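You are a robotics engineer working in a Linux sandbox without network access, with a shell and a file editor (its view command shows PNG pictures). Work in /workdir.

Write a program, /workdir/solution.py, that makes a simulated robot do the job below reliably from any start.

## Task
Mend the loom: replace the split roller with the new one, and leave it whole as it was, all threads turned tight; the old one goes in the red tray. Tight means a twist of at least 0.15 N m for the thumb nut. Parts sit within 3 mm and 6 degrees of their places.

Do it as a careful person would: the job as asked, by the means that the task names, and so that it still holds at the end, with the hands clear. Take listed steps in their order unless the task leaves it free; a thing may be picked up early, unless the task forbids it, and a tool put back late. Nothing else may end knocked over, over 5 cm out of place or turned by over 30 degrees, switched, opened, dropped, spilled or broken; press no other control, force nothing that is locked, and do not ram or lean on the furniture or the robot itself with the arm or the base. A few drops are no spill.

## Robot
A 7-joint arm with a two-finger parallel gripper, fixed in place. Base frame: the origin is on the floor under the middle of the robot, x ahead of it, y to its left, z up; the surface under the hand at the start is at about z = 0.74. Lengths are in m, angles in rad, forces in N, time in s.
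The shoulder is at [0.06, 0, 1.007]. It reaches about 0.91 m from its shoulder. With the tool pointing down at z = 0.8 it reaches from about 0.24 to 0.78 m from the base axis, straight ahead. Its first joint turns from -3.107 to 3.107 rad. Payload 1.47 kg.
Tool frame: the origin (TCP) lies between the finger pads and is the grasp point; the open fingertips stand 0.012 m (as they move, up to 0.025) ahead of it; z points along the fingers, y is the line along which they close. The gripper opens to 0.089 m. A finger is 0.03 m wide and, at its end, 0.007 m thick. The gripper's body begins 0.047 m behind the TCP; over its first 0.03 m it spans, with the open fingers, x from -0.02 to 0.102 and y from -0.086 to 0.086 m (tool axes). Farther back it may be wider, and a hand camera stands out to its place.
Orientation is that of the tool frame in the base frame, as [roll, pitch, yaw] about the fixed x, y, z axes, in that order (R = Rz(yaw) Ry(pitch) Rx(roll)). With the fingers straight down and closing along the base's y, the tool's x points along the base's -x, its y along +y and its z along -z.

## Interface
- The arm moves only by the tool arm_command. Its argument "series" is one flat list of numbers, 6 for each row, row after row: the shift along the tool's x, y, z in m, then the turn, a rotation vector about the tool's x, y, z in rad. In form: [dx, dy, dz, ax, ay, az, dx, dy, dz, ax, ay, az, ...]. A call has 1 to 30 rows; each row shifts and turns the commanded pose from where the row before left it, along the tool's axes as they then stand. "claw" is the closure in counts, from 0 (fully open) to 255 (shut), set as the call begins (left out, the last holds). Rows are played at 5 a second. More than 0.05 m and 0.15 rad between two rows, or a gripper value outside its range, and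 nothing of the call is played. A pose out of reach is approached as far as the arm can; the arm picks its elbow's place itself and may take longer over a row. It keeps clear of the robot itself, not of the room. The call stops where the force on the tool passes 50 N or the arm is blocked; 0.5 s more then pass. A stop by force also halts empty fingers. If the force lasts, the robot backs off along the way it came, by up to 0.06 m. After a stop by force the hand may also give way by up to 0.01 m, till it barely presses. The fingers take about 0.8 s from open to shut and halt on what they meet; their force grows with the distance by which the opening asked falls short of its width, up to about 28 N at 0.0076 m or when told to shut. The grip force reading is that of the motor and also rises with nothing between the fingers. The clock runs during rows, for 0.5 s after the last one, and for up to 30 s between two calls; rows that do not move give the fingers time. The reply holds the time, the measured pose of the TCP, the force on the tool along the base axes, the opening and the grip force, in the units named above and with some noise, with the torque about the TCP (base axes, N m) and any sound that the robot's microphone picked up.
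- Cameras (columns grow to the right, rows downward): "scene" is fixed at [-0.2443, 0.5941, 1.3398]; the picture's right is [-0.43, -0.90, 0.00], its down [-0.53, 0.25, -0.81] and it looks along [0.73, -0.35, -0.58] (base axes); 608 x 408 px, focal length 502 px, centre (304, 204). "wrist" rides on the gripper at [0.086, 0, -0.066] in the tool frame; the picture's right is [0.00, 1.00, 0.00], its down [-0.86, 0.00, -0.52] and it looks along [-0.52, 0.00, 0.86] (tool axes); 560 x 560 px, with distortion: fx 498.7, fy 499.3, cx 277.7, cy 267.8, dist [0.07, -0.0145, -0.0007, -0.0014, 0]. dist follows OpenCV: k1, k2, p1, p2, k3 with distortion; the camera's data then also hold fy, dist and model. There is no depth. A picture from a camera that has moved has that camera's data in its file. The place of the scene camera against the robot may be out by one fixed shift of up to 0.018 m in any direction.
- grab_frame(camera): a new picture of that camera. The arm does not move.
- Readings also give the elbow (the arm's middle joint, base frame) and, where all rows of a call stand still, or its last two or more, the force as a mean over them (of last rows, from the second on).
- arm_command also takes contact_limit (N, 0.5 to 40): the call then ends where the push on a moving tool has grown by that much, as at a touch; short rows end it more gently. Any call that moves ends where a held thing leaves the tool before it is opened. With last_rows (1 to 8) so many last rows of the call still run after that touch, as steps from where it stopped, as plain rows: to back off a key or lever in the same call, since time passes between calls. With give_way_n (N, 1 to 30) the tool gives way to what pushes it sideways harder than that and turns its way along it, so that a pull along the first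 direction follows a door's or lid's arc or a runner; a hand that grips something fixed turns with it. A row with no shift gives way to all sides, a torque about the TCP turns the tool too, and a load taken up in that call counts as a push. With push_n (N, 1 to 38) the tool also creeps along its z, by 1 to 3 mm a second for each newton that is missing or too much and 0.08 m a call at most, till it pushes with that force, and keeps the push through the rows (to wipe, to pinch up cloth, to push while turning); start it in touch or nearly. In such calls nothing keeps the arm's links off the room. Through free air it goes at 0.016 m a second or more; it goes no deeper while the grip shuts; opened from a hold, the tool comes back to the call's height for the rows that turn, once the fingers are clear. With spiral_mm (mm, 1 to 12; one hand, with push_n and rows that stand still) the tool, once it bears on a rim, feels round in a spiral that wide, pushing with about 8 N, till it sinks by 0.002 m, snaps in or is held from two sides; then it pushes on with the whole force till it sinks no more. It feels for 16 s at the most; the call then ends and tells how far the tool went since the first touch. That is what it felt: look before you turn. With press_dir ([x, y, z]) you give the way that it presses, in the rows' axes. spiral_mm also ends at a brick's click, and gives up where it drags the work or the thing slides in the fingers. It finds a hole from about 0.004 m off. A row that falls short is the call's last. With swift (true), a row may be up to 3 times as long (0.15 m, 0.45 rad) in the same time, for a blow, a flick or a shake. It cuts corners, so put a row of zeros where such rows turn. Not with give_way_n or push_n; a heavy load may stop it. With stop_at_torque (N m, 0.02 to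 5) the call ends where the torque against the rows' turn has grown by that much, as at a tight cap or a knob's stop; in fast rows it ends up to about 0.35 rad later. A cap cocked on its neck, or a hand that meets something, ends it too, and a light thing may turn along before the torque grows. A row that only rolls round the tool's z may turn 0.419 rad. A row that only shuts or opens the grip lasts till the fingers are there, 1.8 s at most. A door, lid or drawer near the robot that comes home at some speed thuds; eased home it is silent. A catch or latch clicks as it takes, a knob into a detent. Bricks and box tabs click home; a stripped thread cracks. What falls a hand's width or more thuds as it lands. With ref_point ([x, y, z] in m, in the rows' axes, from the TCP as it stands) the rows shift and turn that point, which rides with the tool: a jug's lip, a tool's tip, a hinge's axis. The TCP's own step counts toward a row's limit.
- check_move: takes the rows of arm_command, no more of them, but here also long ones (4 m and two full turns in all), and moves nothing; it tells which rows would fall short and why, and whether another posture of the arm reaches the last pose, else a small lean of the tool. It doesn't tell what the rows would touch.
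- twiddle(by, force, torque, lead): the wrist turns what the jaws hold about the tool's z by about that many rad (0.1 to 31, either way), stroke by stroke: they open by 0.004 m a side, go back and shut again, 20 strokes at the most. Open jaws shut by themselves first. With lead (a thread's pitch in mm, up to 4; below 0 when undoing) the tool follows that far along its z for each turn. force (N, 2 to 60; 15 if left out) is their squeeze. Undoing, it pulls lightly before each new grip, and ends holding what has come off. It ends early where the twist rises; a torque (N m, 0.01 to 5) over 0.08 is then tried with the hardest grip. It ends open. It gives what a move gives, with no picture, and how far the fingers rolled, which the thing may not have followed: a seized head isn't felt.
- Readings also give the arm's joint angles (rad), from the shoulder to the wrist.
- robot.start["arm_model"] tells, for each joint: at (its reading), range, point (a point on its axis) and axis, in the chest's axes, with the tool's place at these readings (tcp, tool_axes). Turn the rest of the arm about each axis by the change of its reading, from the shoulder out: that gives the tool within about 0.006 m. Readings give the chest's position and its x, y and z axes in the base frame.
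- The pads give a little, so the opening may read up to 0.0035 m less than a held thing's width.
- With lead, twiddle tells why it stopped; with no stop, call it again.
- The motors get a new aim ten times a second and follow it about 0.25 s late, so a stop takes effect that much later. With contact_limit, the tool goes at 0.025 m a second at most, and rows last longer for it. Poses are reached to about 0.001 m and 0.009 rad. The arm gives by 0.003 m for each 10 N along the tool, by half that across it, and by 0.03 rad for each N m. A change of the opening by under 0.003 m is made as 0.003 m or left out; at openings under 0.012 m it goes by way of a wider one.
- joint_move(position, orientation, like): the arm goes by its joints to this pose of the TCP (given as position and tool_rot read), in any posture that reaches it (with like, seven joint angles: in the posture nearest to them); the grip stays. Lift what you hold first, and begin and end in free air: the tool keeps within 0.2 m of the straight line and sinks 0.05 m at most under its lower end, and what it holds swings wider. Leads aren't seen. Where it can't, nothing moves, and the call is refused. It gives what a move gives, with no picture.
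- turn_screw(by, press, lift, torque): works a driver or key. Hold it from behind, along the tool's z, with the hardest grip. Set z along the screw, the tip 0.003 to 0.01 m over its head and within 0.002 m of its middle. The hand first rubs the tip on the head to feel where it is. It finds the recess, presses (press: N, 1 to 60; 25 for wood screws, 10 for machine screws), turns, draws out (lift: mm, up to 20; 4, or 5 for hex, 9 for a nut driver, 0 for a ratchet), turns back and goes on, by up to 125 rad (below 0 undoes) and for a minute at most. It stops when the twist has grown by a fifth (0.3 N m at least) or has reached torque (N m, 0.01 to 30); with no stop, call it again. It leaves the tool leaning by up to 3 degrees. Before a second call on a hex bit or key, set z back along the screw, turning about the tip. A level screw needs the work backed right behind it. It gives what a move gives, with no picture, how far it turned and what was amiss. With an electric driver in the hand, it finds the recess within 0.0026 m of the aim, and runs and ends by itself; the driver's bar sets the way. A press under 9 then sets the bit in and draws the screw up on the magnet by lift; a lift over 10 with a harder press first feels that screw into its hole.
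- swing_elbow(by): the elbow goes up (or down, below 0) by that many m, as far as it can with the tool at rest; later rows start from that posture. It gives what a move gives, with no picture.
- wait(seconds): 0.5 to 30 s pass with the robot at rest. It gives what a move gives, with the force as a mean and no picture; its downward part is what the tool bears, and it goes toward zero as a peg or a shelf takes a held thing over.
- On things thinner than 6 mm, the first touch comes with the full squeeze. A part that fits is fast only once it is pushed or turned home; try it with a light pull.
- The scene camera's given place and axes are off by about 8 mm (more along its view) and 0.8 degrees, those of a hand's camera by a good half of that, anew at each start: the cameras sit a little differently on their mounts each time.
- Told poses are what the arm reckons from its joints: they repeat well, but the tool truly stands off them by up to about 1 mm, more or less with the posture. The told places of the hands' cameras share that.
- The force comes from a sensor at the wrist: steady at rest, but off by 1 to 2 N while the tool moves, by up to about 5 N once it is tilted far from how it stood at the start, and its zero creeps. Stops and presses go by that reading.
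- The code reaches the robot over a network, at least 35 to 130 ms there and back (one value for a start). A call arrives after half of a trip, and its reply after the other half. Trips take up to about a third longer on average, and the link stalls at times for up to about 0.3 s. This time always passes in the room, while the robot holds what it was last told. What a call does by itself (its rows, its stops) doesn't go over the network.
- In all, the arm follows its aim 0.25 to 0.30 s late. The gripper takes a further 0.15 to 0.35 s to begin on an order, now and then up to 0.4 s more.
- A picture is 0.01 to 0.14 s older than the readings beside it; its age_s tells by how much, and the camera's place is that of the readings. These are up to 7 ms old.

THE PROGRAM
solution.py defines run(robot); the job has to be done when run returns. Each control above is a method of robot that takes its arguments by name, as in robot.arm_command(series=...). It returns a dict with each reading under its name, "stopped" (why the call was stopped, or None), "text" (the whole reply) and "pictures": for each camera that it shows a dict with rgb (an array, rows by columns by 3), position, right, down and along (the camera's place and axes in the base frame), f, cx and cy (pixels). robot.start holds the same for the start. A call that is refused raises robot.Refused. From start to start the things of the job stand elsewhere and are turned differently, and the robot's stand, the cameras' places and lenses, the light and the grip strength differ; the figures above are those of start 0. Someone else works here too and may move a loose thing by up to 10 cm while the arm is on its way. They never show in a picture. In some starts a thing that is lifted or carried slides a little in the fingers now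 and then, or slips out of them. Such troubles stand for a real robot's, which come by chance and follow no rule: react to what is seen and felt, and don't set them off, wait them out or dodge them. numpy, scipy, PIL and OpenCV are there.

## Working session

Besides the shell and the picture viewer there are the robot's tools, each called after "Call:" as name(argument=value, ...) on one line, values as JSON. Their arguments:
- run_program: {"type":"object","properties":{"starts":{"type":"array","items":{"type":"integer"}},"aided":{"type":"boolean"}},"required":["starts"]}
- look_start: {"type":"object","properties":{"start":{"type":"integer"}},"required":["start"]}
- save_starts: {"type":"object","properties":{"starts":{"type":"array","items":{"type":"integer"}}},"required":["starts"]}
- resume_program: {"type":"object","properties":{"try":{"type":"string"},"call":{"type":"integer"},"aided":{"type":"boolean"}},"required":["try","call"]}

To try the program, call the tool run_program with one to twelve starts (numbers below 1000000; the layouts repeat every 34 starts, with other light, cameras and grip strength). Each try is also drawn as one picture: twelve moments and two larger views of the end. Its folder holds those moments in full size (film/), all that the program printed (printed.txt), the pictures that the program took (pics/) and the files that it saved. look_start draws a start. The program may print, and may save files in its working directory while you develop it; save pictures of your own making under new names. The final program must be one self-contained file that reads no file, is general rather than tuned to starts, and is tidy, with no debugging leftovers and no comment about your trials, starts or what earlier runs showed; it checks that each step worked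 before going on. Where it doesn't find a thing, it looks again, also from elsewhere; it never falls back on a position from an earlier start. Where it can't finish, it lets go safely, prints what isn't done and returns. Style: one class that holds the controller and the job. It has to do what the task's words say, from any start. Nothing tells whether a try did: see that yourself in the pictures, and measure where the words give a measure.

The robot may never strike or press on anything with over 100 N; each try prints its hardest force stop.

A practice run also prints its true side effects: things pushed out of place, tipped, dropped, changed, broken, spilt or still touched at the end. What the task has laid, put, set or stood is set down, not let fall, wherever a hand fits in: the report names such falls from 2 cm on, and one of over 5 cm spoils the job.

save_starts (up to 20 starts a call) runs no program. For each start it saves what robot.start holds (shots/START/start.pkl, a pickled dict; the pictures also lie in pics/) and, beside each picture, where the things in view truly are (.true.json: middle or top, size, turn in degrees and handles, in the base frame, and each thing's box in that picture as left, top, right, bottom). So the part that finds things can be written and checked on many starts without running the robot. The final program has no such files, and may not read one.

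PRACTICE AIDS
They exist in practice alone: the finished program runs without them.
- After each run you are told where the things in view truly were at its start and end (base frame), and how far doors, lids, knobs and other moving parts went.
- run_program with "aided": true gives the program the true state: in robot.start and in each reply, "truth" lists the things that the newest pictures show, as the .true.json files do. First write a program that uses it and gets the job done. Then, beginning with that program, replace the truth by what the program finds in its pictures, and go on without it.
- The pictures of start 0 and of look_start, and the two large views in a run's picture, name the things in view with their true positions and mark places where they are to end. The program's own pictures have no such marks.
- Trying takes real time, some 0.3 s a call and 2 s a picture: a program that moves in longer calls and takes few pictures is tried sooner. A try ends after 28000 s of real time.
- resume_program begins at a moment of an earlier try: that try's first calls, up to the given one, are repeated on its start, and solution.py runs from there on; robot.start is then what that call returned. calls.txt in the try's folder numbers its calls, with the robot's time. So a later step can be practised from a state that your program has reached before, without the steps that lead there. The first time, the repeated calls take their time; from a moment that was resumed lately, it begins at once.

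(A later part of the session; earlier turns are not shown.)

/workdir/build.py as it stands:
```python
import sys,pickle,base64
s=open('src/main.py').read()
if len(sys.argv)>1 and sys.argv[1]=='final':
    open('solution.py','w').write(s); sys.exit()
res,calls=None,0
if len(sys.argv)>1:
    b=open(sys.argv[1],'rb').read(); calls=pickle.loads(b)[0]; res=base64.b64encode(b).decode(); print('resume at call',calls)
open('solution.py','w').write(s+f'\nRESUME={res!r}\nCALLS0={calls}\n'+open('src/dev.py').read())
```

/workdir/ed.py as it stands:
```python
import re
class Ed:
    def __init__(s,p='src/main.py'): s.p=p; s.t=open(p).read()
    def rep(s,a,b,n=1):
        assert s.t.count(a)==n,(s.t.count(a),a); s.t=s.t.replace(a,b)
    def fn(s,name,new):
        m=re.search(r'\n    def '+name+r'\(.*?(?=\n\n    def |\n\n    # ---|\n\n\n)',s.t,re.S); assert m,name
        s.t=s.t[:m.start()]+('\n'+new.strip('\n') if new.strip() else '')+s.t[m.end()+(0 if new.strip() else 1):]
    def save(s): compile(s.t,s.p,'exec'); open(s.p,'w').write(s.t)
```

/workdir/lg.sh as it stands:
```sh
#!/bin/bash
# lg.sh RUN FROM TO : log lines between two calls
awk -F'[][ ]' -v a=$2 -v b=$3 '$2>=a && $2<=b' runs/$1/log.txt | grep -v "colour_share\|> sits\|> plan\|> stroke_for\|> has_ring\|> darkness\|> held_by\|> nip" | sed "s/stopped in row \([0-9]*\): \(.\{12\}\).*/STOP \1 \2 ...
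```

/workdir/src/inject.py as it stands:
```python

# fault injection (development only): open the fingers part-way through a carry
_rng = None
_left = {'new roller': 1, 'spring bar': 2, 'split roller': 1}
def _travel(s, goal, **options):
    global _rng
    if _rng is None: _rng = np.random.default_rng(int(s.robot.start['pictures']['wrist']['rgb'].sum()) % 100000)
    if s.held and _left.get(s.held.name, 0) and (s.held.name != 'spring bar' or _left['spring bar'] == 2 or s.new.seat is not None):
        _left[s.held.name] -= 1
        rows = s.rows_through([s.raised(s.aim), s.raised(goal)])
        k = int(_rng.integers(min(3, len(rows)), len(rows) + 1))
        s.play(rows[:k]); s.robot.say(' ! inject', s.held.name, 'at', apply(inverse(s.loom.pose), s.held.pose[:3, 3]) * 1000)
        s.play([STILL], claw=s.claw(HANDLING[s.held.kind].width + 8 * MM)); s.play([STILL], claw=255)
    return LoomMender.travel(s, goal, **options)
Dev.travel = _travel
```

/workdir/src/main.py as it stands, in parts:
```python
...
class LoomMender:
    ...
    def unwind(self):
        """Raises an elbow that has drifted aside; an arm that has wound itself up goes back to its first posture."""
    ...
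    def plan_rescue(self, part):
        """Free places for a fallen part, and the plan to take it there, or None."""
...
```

```bash
cd /workdir && ./lg.sh 034_start129 285 380 150 | grep -E "recognise|plan|fit \[[0-9]+\] bar|in hand|STOP|!|> (set_down|insert|lay)|swing|joint" | cut -c1-170
```

```text
[287 656s] fit [1] bar 1 0.19 moved [ -2.4 -0.3 -0.2 -20.6 -0. 3.5] err [ 74.2 -80.2 44.1]
[289 658s] recognise [2] spring bar ('at', array([371.4, 464.1, 787.9]), 'tilt', 178.6, 'err', array([ 0.2, 0.1, -0.1])) cpu 9.2
[295 681s] recognise [3, 4, 5] spring bar ('at', array([371.5, 464. , 788.6]), 'tilt', 179.8, 'err', array([0.5, 0.1, 0.6])) cpu 27.0
[295 681s] > lay_aside spring bar
[295 681s] plan 0.0 [ 0. 0. -15.3 0. 3141.6 0. ] 0.032 spin 0.2 cpu 0.1
[297 711s] fit [6] bar 1 0.59 moved [ 0. 0.1 -0. -0. -0. -1.9] err [0.4 0. 0.6]
[301 718s] > set_down
[303 723s] in hand vs aim [ 0.5 -0.7 -0.3 2.5 0. -0.9] bar err [ 0.6 -0.5 0.2]
[305 728s] . 15 {'cl': 3.0} [254.8 383.9 786.1] F [0.7, 0.1, -0.4] T -0.01 w 0.016 q7 -0.888 Q[ 0.1 0.4 1. 2.4 -0.5 0.6 -0.9] ['STOP 6 the force on
[306 729s] . 11 {'cl': 3.0} [254.8 383.9 786.1] F [0.5, -0.2, 0.2] T -0.01 w 0.016 q7 -0.888 Q[ 0.1 0.4 1. 2.4 -0.5 0.6 -0.9] ['STOP 2 the force on
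[309 732s] fit [8] bar 1 0.75 moved [-0.3 0.1 -0. 0. 0. -1.2] err [ 0.6 -0.7 0.1]
[309 732s] plan 5.42 [ 0. -20. -19.6 0. 2970.4 -1022.8] 0.032 spin -0.0 cpu 0.0
[311 735s] fit [9] bar 1 0.77 moved [-0. -0.2 -0. -0. -0. 1.4] err [ 0.8 -0.8 0.1]
[315 742s] > set_down
[316 747s] . 23 [237. 401.4 867. ] F [2.8, 2.29, 0.33] T -0.43 w 0.0 q7 -0.445 ['STOP 23 the held thi
[316 747s] ! set_down the spring bar slipped out of the fingers
[316 747s] ! lay_aside the spring bar slipped out of the fingers
[319 750s] swing_elbow None [203.7 434.4 904. ] Q[ 1.2 0.6 0.4 1.7 -0.8 1.8 -0.5] 1.2000000000000455 time_s: 751.7 | position: [0.2037, 0.4344, 0.904]
[321 753s] swing_elbow None [203.6 434.7 908.8] Q[ 1.5 0.5 0.1 1.7 -0.6 1.7 -0.6] 1.1999999999999318 time_s: 753.8 | position: [0.2036, 0.4347, 0.9088
[323 758s] fit [10] bar 1 0.19 moved [ -2.4 -0.3 0. -22.7 0. 2.2] err [147.3 50.7 62.3]
[325 762s] recognise [11] spring bar ('at', array([297.8, 332.7, 770.3]), 'tilt', 179.1, 'err', array([-0.1, -0.3, 0.3])) cpu 8.6
[331 785s] recognise [12, 13, 14] spring bar ('at', array([298.2, 332.4, 770.6]), 'tilt', 179.9, 'err', array([ 0.2, -0.5, 0.6])) cpu 25.0
[331 785s] > lay_aside spring bar
[331 785s] plan 5.42 [ 0. -20. -19.6 0. 2970.4 -1022.8] 0.032 spin 0.1 cpu 0.0
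[333 815s] fit [15] bar 1 0.81 moved [-0.2 0.4 0. 0. -0. 0.5] err [-0. -0.1 0.6]
[337 822s] > set_down
[340 830s] in hand vs aim [ 0.4 -0.7 -1.4 26.3 -0.7 0. ] bar err [-0.8 1.4 -0.3]
[342 835s] . 16 {'cl': 3.0} [266.6 372. 838.4] F [2.9, 1.8, 1.2] T -0.4 w 0.016 q7 -0.258 Q[ 0.5 0.9 1.2 1.9 -1.2 1.9 -0.3] ['STOP 8 the force on
[343 836s] . 11 {'cl': 3.0} [266.4 372. 838.4] F [2.8, 1.7, 1.2] T -0.38 w 0.016 q7 -0.258 Q[ 0.5 0.9 1.2 1.9 -1.2 1.9 -0.3] ['STOP 3 the force on
[346 840s] fit [17] bar 1 0.78 moved [-0.3 0.1 -0.1 0. -4.9 0. ] err [-0. -0. -0.]
[346 840s] plan 5.42 [ -0. -20. 31.6 663.2 -0. 0. ] 0.032 spin 0.0 cpu 0.0
[349 850s] fit [18] bar 1 0.73 moved [-0.5 -0.1 1.2 0. -1.2 0. ] err [ 1.2 -0.5 0. ]
[353 857s] > set_down
[356 865s] in hand vs aim [-0.5 -1.1 0.5 -6. -0. -0. ] bar err [ 0.9 -1.2 1.8]
[358 871s] . 15 {'cl': 3.0} [297.2 342. 784.6] F [-0.4, -0.3, -0.8] T -0.05 w 0.016 q7 -0.941 Q[-0.8 1.7 1.4 2.3 -1.2 1.1 -0.9] ['STOP 7 the force on
[359 872s] . 12 {'cl': 3.0} [297.3 341.9 784.6] F [-0.1, -0.2, -0.7] T -0.04 w 0.016 q7 -0.942 Q[-0.8 1.7 1.4 2.3 -1.2 1.1 -0.9] ['STOP 3 the force on
[362 875s] fit [20] bar 1 0.7 moved [ 0.7 0.5 0. 0. 0. -0.8] err [ 0.9 -0.4 0. ]
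[362 875s] plan 0.0 [ 0. 0. 27.3 0. 0. 0. ] 0.032 spin 0.0 cpu 0.1
[364 879s] fit [21] bar 1 0.67 moved [-0.1 0.7 0. 0. 0. -0.4] err [ 0.3 -0. 0.1]
[368 885s] > insert
[370 890s] in hand vs aim [-0.6 -0.5 0.5 -1.3 -0. 1.4] bar err [ 0.7 -0.7 -0.2]
[372 898s] . 25 {'cl': 3.0} [447.4 382.2 841.3] F [0.5, -0.2, 0.6] T -0.01 w 0.016 q7 0.632 Q[-0.3 1. 1.4 1.8 -1.1 1.3 0.6] ['STOP 23 the force on
[373 899s] . 5 {'cl': 3.0} [447.3 382.4 841.2] F [0.6, 0.1, 0.5] T 0.0 w 0.016 q7 0.641 Q[-0.3 1. 1.4 1.8 -1.1 1.3 0.6] ['STOP 3 the force on
[376 902s] fit [23] bar 1 0.49 moved [ 0.4 0.9 0.2 3. 0. -6.4] err [0.9 0.3 0.4]
```

View /workdir/runs/034_start129/film.png

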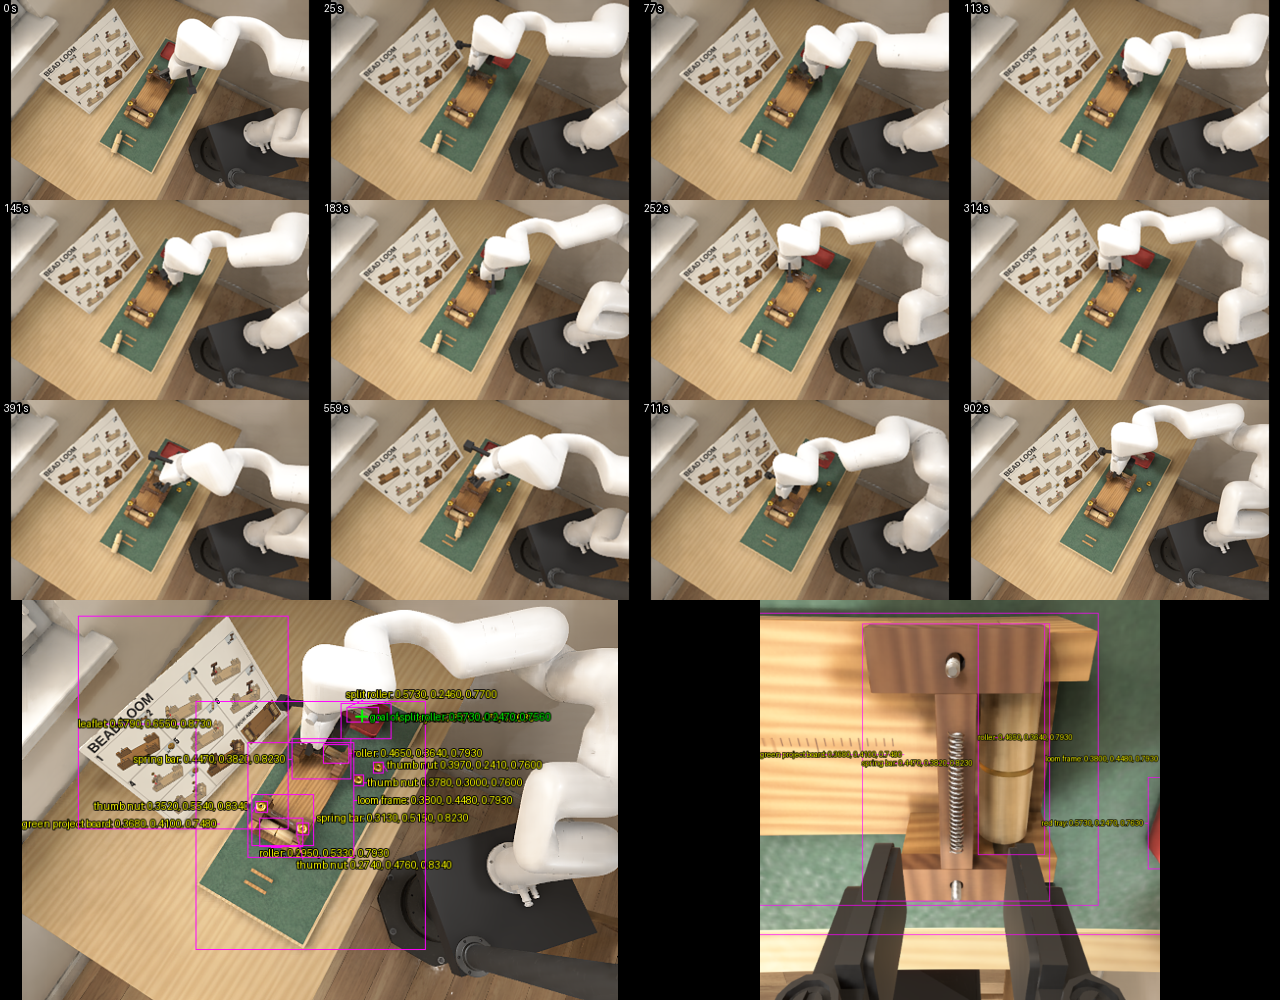

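```bash
cd /workdir && python - <<'E'
from ed import Ed
e=Ed(); R=e.rep
R('''            places, chosen = self.plan_rescue(part)
''','''            self.unwind()
            places, chosen = self.plan_rescue(part)
''')
e.save()
E
python build.py && cat src/inject.py >> solution.py && python -c "import ast;ast.parse(open('solution.py').read())"; cp src/main.py src/main_v6.py
```

```text
(no output)
```

Call:
run_program(starts=[125,126,131,132,133,134,135,136], aided=true)

```text
start 125: the program ran to its end; ended at 1081 s after 544 calls; force stops 0; side effects: none; picture: runs/035_start125/film.png
truly, at the start (base frame, m): roller middle [0.364, 0.534, 0.793], turned 45.0 degrees; spring bar middle [0.383, 0.515, 0.823], turned -45.0 degrees; roller middle [0.33, 0.695, 0.766], turned -114.0 degrees; spring bar middle [0.515, 0.383, 0.823], turned -45.0 degrees; thumb nut middle [0.344, 0.477, 0.834], turned -45.0 degrees; thumb nut middle [0.421, 0.554, 0.834], turned -45.0 degrees; thumb nut middle [0.477, 0.344, 0.834], turned -45.0 degrees; thumb nut middle [0.554, 0.421, 0.834], turned -45.0 degrees; split roller middle [0.534, 0.364, 0.793], turned 45.0 degrees; scrap tray top [0.643, 0.247, 0.756], turned -45.0 degrees; loom frame middle [0.449, 0.449, 0.793], turned -45.0 degrees; green project board middle [0.438, 0.41, 0.748], turned -45.0 degrees; red tray middle [0.643, 0.247, 0.763], turned -45.0 degrees
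truly, at the end (base frame, m): roller middle [0.366, 0.534, 0.793], turned 45.0 degrees; spring bar middle [0.385, 0.515, 0.823], turned -45.0 degrees; roller middle [0.538, 0.365, 0.793], turned 45.0 degrees; spring bar middle [0.519, 0.383, 0.823], turned -45.0 degrees; thumb nut middle [0.346, 0.476, 0.834], turned -67.0 degrees; thumb nut middle [0.424, 0.554, 0.834], turned -70.0 degrees; thumb nut middle [0.48, 0.344, 0.834], turned -65.0 degrees; thumb nut middle [0.557, 0.422, 0.834], turned -63.0 degrees; split roller middle [0.645, 0.247, 0.77], turned 45.0 degrees; scrap tray top [0.644, 0.248, 0.756], turned -45.0 degrees; loom frame middle [0.452, 0.449, 0.793], turned -45.0 degrees; green project board middle [0.439, 0.41, 0.748], turned -45.0 degrees; leaflet middle [0.711, 0.523, 0.873], turned -45.0 degrees; red tray middle [0.644, 0.248, 0.763], turned -45.0 degrees
Trying again: the spring bar slipped out of the fingers.
Trying again: the split roller slipped out of the fingers.
Trying again: the new roller slipped out of the fingers.
Trying again: the spring bar slipped out of the fingers.
The loom is mended.

start 126: the program ran to its end; ended at 1255 s after 604 calls; force stops 0; side effects: loom roller split was dropped, not set down; picture: runs/035_start126/film.png
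truly, at the start (base frame, m): roller middle [0.399, 0.499, 0.793], turned 45.0 degrees; spring bar middle [0.418, 0.48, 0.823], turned -45.0 degrees; roller middle [0.338, 0.664, 0.766], turned -118.0 degrees; spring bar middle [0.551, 0.347, 0.823], turned -45.0 degrees; thumb nut middle [0.379, 0.441, 0.834], turned -45.0 degrees; thumb nut middle [0.457, 0.519, 0.834], turned -45.0 degrees; thumb nut middle [0.512, 0.308, 0.834], turned -45.0 degrees; thumb nut middle [0.59, 0.386, 0.834], turned -45.0 degrees; split roller middle [0.569, 0.329, 0.793], turned 45.0 degrees; scrap tray top [0.679, 0.212, 0.756], turned -45.0 degrees; loom frame middle [0.484, 0.414, 0.793], turned -45.0 degrees; green project board middle [0.474, 0.375, 0.748], turned -45.0 degrees
truly, at the end (base frame, m): roller middle [0.395, 0.501, 0.793], turned 45.0 degrees; spring bar middle [0.413, 0.482, 0.823], turned -46.0 degrees; roller middle [0.562, 0.328, 0.793], turned -136.0 degrees; spring bar middle [0.544, 0.348, 0.823], turned -46.0 degrees; thumb nut middle [0.453, 0.521, 0.834], turned -69.0 degrees; thumb nut middle [0.506, 0.309, 0.834], turned 165.0 degrees; thumb nut middle [0.584, 0.386, 0.834], turned -175.0 degrees; split roller middle [0.681, 0.208, 0.77], turned 45.0 degrees; scrap tray top [0.701, 0.188, 0.756], turned -45.0 degrees; loom frame middle [0.479, 0.415, 0.793], turned -46.0 degrees; green project board middle [0.474, 0.375, 0.748], turned -45.0 degrees; red tray middle [0.701, 0.188, 0.763], turned -45.0 degrees; leaflet middle [0.782, 0.565, 0.873], turned -49.0 degrees
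Trying again: the spring bar slipped out of the fingers.
Trying again: the split roller slipped out of the fingers.
Trying again: the new roller slipped out of the fingers.
Trying again: the spring bar slipped out of the fingers.
Trying again: the thumb nut slipped out of the fingers.
Trying again: the thumb nut slipped out of the fingers.
The loom is mended.

start 131: the program ran to its end; ended at 1386 s after 742 calls; force stops 0; side effects: none; picture: runs/035_start131/film.png
truly, at the start (base frame, m): roller middle [0.505, 0.463, 0.793], turned 45.0 degrees; spring bar middle [0.524, 0.445, 0.823], turned -45.0 degrees; roller middle [0.345, 0.577, 0.766], turned 61.0 degrees; spring bar middle [0.657, 0.312, 0.823], turned -45.0 degrees; thumb nut middle [0.485, 0.406, 0.834], turned -45.0 degrees; thumb nut middle [0.563, 0.484, 0.834], turned -45.0 degrees; thumb nut middle [0.618, 0.273, 0.834], turned -45.0 degrees; thumb nut middle [0.696, 0.351, 0.834], turned -45.0 degrees; split roller middle [0.675, 0.294, 0.793], turned 45.0 degrees; scrap tray top [0.785, 0.177, 0.756], turned -45.0 degrees; green project board middle [0.58, 0.339, 0.748], turned -45.0 degrees
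truly, at the end (base frame, m): roller middle [0.509, 0.464, 0.793], turned 45.0 degrees; spring bar middle [0.528, 0.445, 0.823], turned -45.0 degrees; roller middle [0.681, 0.297, 0.793], turned 45.0 degrees; spring bar middle [0.661, 0.312, 0.823], turned -44.0 degrees; thumb nut middle [0.489, 0.406, 0.834], turned -64.0 degrees; thumb nut middle [0.566, 0.484, 0.834], turned -67.0 degrees; thumb nut middle [0.623, 0.274, 0.834], turned -65.0 degrees; thumb nut middle [0.7, 0.352, 0.834], turned -61.0 degrees; split roller middle [0.787, 0.178, 0.77], turned 45.0 degrees; scrap tray top [0.785, 0.177, 0.756], turned -45.0 degrees; loom frame middle [0.594, 0.379, 0.793], turned -45.0 degrees; green project board middle [0.58, 0.34, 0.748], turned -45.0 degrees; leaflet middle [0.837, 0.509, 0.873], turned -41.0 degrees; red tray middle [0.785, 0.177, 0.763], turned -45.0 degrees
Trying again: the spring bar slipped out of the fingers.
Trying again: the split roller slipped out of the fingers.
Trying again: the new roller slipped out of the fingers.
Trying again: the spring bar slipped out of the fingers.
The loom is mended.

start 132: the program ran to its end; ended at 895 s after 296 calls; force stops 0; side effects: none; picture: runs/035_start132/film.png
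truly, at the start (base frame, m): roller middle [0.364, 0.605, 0.793], turned 45.0 degrees; spring bar middle [0.383, 0.586, 0.823], turned -45.0 degrees; roller middle [0.288, 0.548, 0.766], turned -45.0 degrees; spring bar middle [0.515, 0.453, 0.823], turned -45.0 degrees; thumb nut middle [0.344, 0.547, 0.834], turned -45.0 degrees; thumb nut middle [0.421, 0.625, 0.834], turned -45.0 degrees; thumb nut middle [0.477, 0.414, 0.834], turned -45.0 degrees; thumb nut middle [0.554, 0.492, 0.834], turned -45.0 degrees; split roller middle [0.534, 0.435, 0.793], turned 45.0 degrees; scrap tray top [0.643, 0.318, 0.756], turned -45.0 degrees; red tray middle [0.643, 0.318, 0.763], turned -45.0 degrees; green project board middle [0.438, 0.481, 0.748], turned -45.0 degrees; loom frame middle [0.449, 0.52, 0.793], turned -45.0 degrees
truly, at the end (base frame, m): roller middle [0.364, 0.605, 0.793], turned 45.0 degrees; spring bar middle [0.383, 0.586, 0.823], turned -45.0 degrees; roller middle [0.288, 0.548, 0.766], turned -45.0 degrees; spring bar middle [0.437, 0.539, 0.779], turned 135.0 degrees; thumb nut middle [0.344, 0.547, 0.834], turned -45.0 degrees; thumb nut middle [0.422, 0.625, 0.834], turned -45.0 degrees; thumb nut middle [0.424, 0.354, 0.76], turned -21.0 degrees; split roller middle [0.535, 0.436, 0.793], turned 45.0 degrees; scrap tray top [0.643, 0.318, 0.756], turned -45.0 degrees; loom frame middle [0.45, 0.52, 0.793], turned -45.0 degrees; green project board middle [0.438, 0.481, 0.748], turned -45.0 degrees; leaflet middle [0.664, 0.712, 0.873], turned -48.0 degrees; red tray middle [0.643, 0.318, 0.763], turned -45.0 degrees
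Trying again: the spring bar slipped out of the fingers.
Trying again: there is no way to grip the spring bar.
Trying again: there is no way to grip the spring bar.
Trying again: there is no way to grip the spring bar.
Trying again: there is no way to grip the spring bar.
Trying again: there is no way to grip the spring bar.
Trying again: there is no way to grip the spring bar.
Trying again: there is no way to grip the spring bar.
Trying again: there is no way to grip the spring bar.
Trying again: there is no way to grip the spring bar.
Stopped: there is no way to grip the spring bar. Not done: take off the spring bar; lay the split roller in the tray; put in the new roller; put back the spring bar; screw on the far thumb nut; screw on the near thumb nut; tighten the near thumb nut at the other end; tighten the far thumb nut at the other end; check the result.

start 133: the program ran to its end; ended at 1456 s after 672 calls; force stops 0; side effects: none; picture: runs/035_start133/film.png
truly, at the start (base frame, m): roller middle [0.435, 0.463, 0.793], turned 45.0 degrees; spring bar middle [0.453, 0.445, 0.823], turned -45.0 degrees; roller middle [0.415, 0.554, 0.766], turned -124.0 degrees; spring bar middle [0.586, 0.312, 0.823], turned -45.0 degrees; thumb nut middle [0.414, 0.406, 0.834], turned -45.0 degrees; thumb nut middle [0.492, 0.484, 0.834], turned -45.0 degrees; thumb nut middle [0.547, 0.273, 0.834], turned -45.0 degrees; thumb nut middle [0.625, 0.351, 0.834], turned -45.0 degrees; split roller middle [0.605, 0.293, 0.793], turned 45.0 degrees; scrap tray top [0.714, 0.177, 0.756], turned -45.0 degrees
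truly, at the end (base frame, m): roller middle [0.435, 0.464, 0.793], turned 45.0 degrees; spring bar middle [0.454, 0.446, 0.823], turned -45.0 degrees; roller middle [0.605, 0.295, 0.793], turned -135.0 degrees; spring bar middle [0.587, 0.314, 0.823], turned 135.0 degrees; thumb nut middle [0.415, 0.407, 0.834], turned -70.0 degrees; thumb nut middle [0.492, 0.485, 0.834], turned -66.0 degrees; thumb nut middle [0.548, 0.274, 0.834], turned -62.0 degrees; thumb nut middle [0.625, 0.352, 0.834], turned 159.0 degrees; split roller middle [0.727, 0.166, 0.77], turned 45.0 degrees; scrap tray top [0.715, 0.177, 0.756], turned -45.0 degrees; loom frame middle [0.52, 0.379, 0.793], turned -45.0 degrees; green project board middle [0.509, 0.34, 0.748], turned -45.0 degrees; red tray middle [0.715, 0.177, 0.763], turned -45.0 degrees; leaflet middle [0.714, 0.574, 0.873], turned -45.0 degrees
Trying again: the spring bar slipped out of the fingers.
Trying again: the fingers met something on their way to the spring bar.
Trying again: the split roller slipped out of the fingers.
Trying again: the fingers met something on their way to the split roller.
Trying again: the fingers met something on their way to the split roller.
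Trying again: the fingers met something on their way to the split roller.
Trying again: the fingers met something on their way to the split roller.
Trying again: the fingers met something on their way to the split roller.
Trying again: the fingers met something on their way to the split roller.
Trying again: the new roller slipped out of the fingers.
Trying again: the spring bar slipped out of the fingers.
The loom is mended.

start 134: the program ran to its end; ended at 1077 s after 533 calls; force stops 0; side effects: none; picture: runs/035_start134/film.png
truly, at the start (base frame, m): roller middle [0.364, 0.393, 0.793], turned 45.0 degrees; spring bar middle [0.383, 0.374, 0.823], turned -45.0 degrees; roller middle [0.228, 0.358, 0.766], turned 114.0 degrees; spring bar middle [0.515, 0.241, 0.823], turned -45.0 degrees; thumb nut middle [0.344, 0.335, 0.834], turned -45.0 degrees; thumb nut middle [0.421, 0.413, 0.834], turned -45.0 degrees; thumb nut middle [0.477, 0.202, 0.834], turned -45.0 degrees; thumb nut middle [0.554, 0.28, 0.834], turned -45.0 degrees; split roller middle [0.534, 0.223, 0.793], turned 45.0 degrees; scrap tray top [0.643, 0.106, 0.756], turned -45.0 degrees; loom frame middle [0.449, 0.308, 0.793], turned -45.0 degrees; green project board middle [0.438, 0.269, 0.748], turned -45.0 degrees; leaflet middle [0.644, 0.46, 0.873], turned -47.0 degrees
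truly, at the end (base frame, m): roller middle [0.364, 0.393, 0.793], turned 45.0 degrees; spring bar middle [0.383, 0.375, 0.823], turned -45.0 degrees; roller middle [0.534, 0.224, 0.793], turned 45.0 degrees; spring bar middle [0.516, 0.242, 0.823], turned -45.0 degrees; thumb nut middle [0.344, 0.336, 0.834], turned -65.0 degrees; thumb nut middle [0.422, 0.414, 0.834], turned -69.0 degrees; thumb nut middle [0.477, 0.203, 0.834], turned -64.0 degrees; thumb nut middle [0.555, 0.281, 0.834], turned -66.0 degrees; split roller middle [0.643, 0.108, 0.77], turned 45.0 degrees; scrap tray top [0.644, 0.106, 0.756], turned -45.0 degrees; loom frame middle [0.449, 0.308, 0.793], turned -45.0 degrees; green project board middle [0.439, 0.269, 0.748], turned -45.0 degrees; leaflet middle [0.644, 0.46, 0.873], turned -47.0 degrees; red tray middle [0.644, 0.106, 0.763], turned -45.0 degrees
Trying again: the spring bar slipped out of the fingers.
Trying again: the split roller slipped out of the fingers.
Trying again: the new roller slipped out of the fingers.
Trying again: the spring bar slipped out of the fingers.
The loom is mended.

start 135: the program ran to its end; ended at 1292 s after 640 calls; force stops 0; side effects: loom roller split was dropped, not set down; picture: runs/035_start135/film.png
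truly, at the start (base frame, m): roller middle [0.364, 0.463, 0.793], turned 45.0 degrees; spring bar middle [0.383, 0.445, 0.823], turned -45.0 degrees; roller middle [0.224, 0.578, 0.766], turned -108.0 degrees; spring bar middle [0.515, 0.312, 0.823], turned -45.0 degrees; thumb nut middle [0.344, 0.406, 0.834], turned -45.0 degrees; thumb nut middle [0.421, 0.484, 0.834], turned -45.0 degrees; thumb nut middle [0.477, 0.273, 0.834], turned -45.0 degrees; thumb nut middle [0.554, 0.351, 0.834], turned -45.0 degrees; split roller middle [0.534, 0.293, 0.793], turned 45.0 degrees; scrap tray top [0.643, 0.177, 0.756], turned -45.0 degrees; loom frame middle [0.449, 0.378, 0.793], turned -45.0 degrees; green project board middle [0.438, 0.339, 0.748], turned -45.0 degrees; leaflet middle [0.737, 0.511, 0.873], turned -51.0 degrees; red tray middle [0.643, 0.177, 0.763], turned -45.0 degrees
truly, at the end (base frame, m): roller middle [0.368, 0.459, 0.793], turned 44.0 degrees; spring bar middle [0.386, 0.441, 0.823], turned -46.0 degrees; roller middle [0.535, 0.287, 0.793], turned -136.0 degrees; spring bar middle [0.517, 0.306, 0.823], turned 134.0 degrees; thumb nut middle [0.346, 0.403, 0.834], turned -67.0 degrees; thumb nut middle [0.425, 0.479, 0.834], turned -67.0 degrees; thumb nut middle [0.478, 0.268, 0.834], turned 162.0 degrees; thumb nut middle [0.556, 0.345, 0.834], turned 152.0 degrees; split roller middle [0.644, 0.175, 0.77], turned 45.0 degrees; scrap tray top [0.644, 0.176, 0.756], turned -45.0 degrees; loom frame middle [0.451, 0.374, 0.793], turned -46.0 degrees; green project board middle [0.439, 0.339, 0.748], turned -45.0 degrees; red tray middle [0.644, 0.176, 0.763], turned -45.0 degrees; leaflet middle [0.737, 0.511, 0.873], turned -51.0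 degrees
Trying again: the spring bar slipped out of the fingers.
Trying again: the spring bar slipped out of the fingers.
Trying again: the split roller slipped out of the fingers.
Trying again: the fingers met something on their way to the split roller.
Trying again: the new roller slipped out of the fingers.
Trying again: the spring bar slipped out of the fingers.
Trying again: the thumb nut slipped out of the fingers.
Trying again: the thumb nut slipped out of the fingers.
The loom is mended.

start 136: the program ran to its end; ended at 753 s after 360 calls; force stops 0; side effects: loom roller split is still touched; scrap tray is still touched; picture: runs/035_start136/film.png
truly, at the start (base frame, m): roller middle [0.364, 0.463, 0.793], turned 45.0 degrees; spring bar middle [0.383, 0.445, 0.823], turned -45.0 degrees; roller middle [0.212, 0.455, 0.766], turned -89.0 degrees; spring bar middle [0.515, 0.312, 0.823], turned -45.0 degrees; thumb nut middle [0.344, 0.406, 0.834], turned -45.0 degrees; thumb nut middle [0.421, 0.484, 0.834], turned -45.0 degrees; thumb nut middle [0.477, 0.273, 0.834], turned -45.0 degrees; thumb nut middle [0.554, 0.351, 0.834], turned -45.0 degrees; split roller middle [0.534, 0.294, 0.793], turned 45.0 degrees; scrap tray top [0.643, 0.177, 0.756], turned -45.0 degrees; red tray middle [0.643, 0.177, 0.763], turned -45.0 degrees; green project board middle [0.438, 0.339, 0.748], turned -45.0 degrees; loom frame middle [0.449, 0.378, 0.793], turned -45.0 degrees
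truly, at the end (base frame, m): roller middle [0.364, 0.463, 0.793], turned 45.0 degrees; spring bar middle [0.383, 0.445, 0.823], turned -45.0 degrees; roller middle [0.212, 0.455, 0.766], turned -89.0 degrees; spring bar middle [0.31, 0.326, 0.761], turned 45.0 degrees; thumb nut middle [0.344, 0.406, 0.834], turned -45.0 degrees; thumb nut middle [0.421, 0.484, 0.834], turned -45.0 degrees; thumb nut middle [0.424, 0.212, 0.76], turned -7.0 degrees; thumb nut middle [0.466, 0.17, 0.76], turned 52.0 degrees; split roller middle [0.709, 0.066, 0.827], turned 47.0 degrees; scrap tray top [0.743, 0.01, 0.815], turned -43.0 degrees; red tray middle [0.743, 0.01, 0.822], turned -43.0 degrees; green project board middle [0.438, 0.339, 0.748], turned -45.0 degrees; loom frame middle [0.449, 0.378, 0.793], turned -45.0 degrees; leaflet middle [0.695, 0.491, 0.873], turned -39.0 degrees
Trying again: the spring bar slipped out of the fingers.
Trying again: the spring bar is not where it was.
Trying again: the split roller slipped out of the fingers.
Trying again: the split roller is not in the tray.
Trying again: the split roller is not in the tray.
Trying again: the split roller did not come to rest where it should.
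Trying again: the split roller cannot be put in place as it is held.
Trying again: the split roller cannot be put in place as it is held.
Trying again: the split roller cannot be put in place as it is held.
Trying again: the split roller cannot be put in place as it is held.
Trying again: the split roller cannot be put in place as it is held.
Trying again: the split roller cannot be put in place as it is held.
Stopped: the split roller cannot be put in place as it is held. Not done: lay the split roller in the tray; put in the new roller; put back the spring bar; screw on the far thumb nut; screw on the near thumb nut; tighten the near thumb nut at the other end; tighten the far thumb nut at the other end; check the result.
The hand is not clear: the split roller cannot be put in place as it is held.
```

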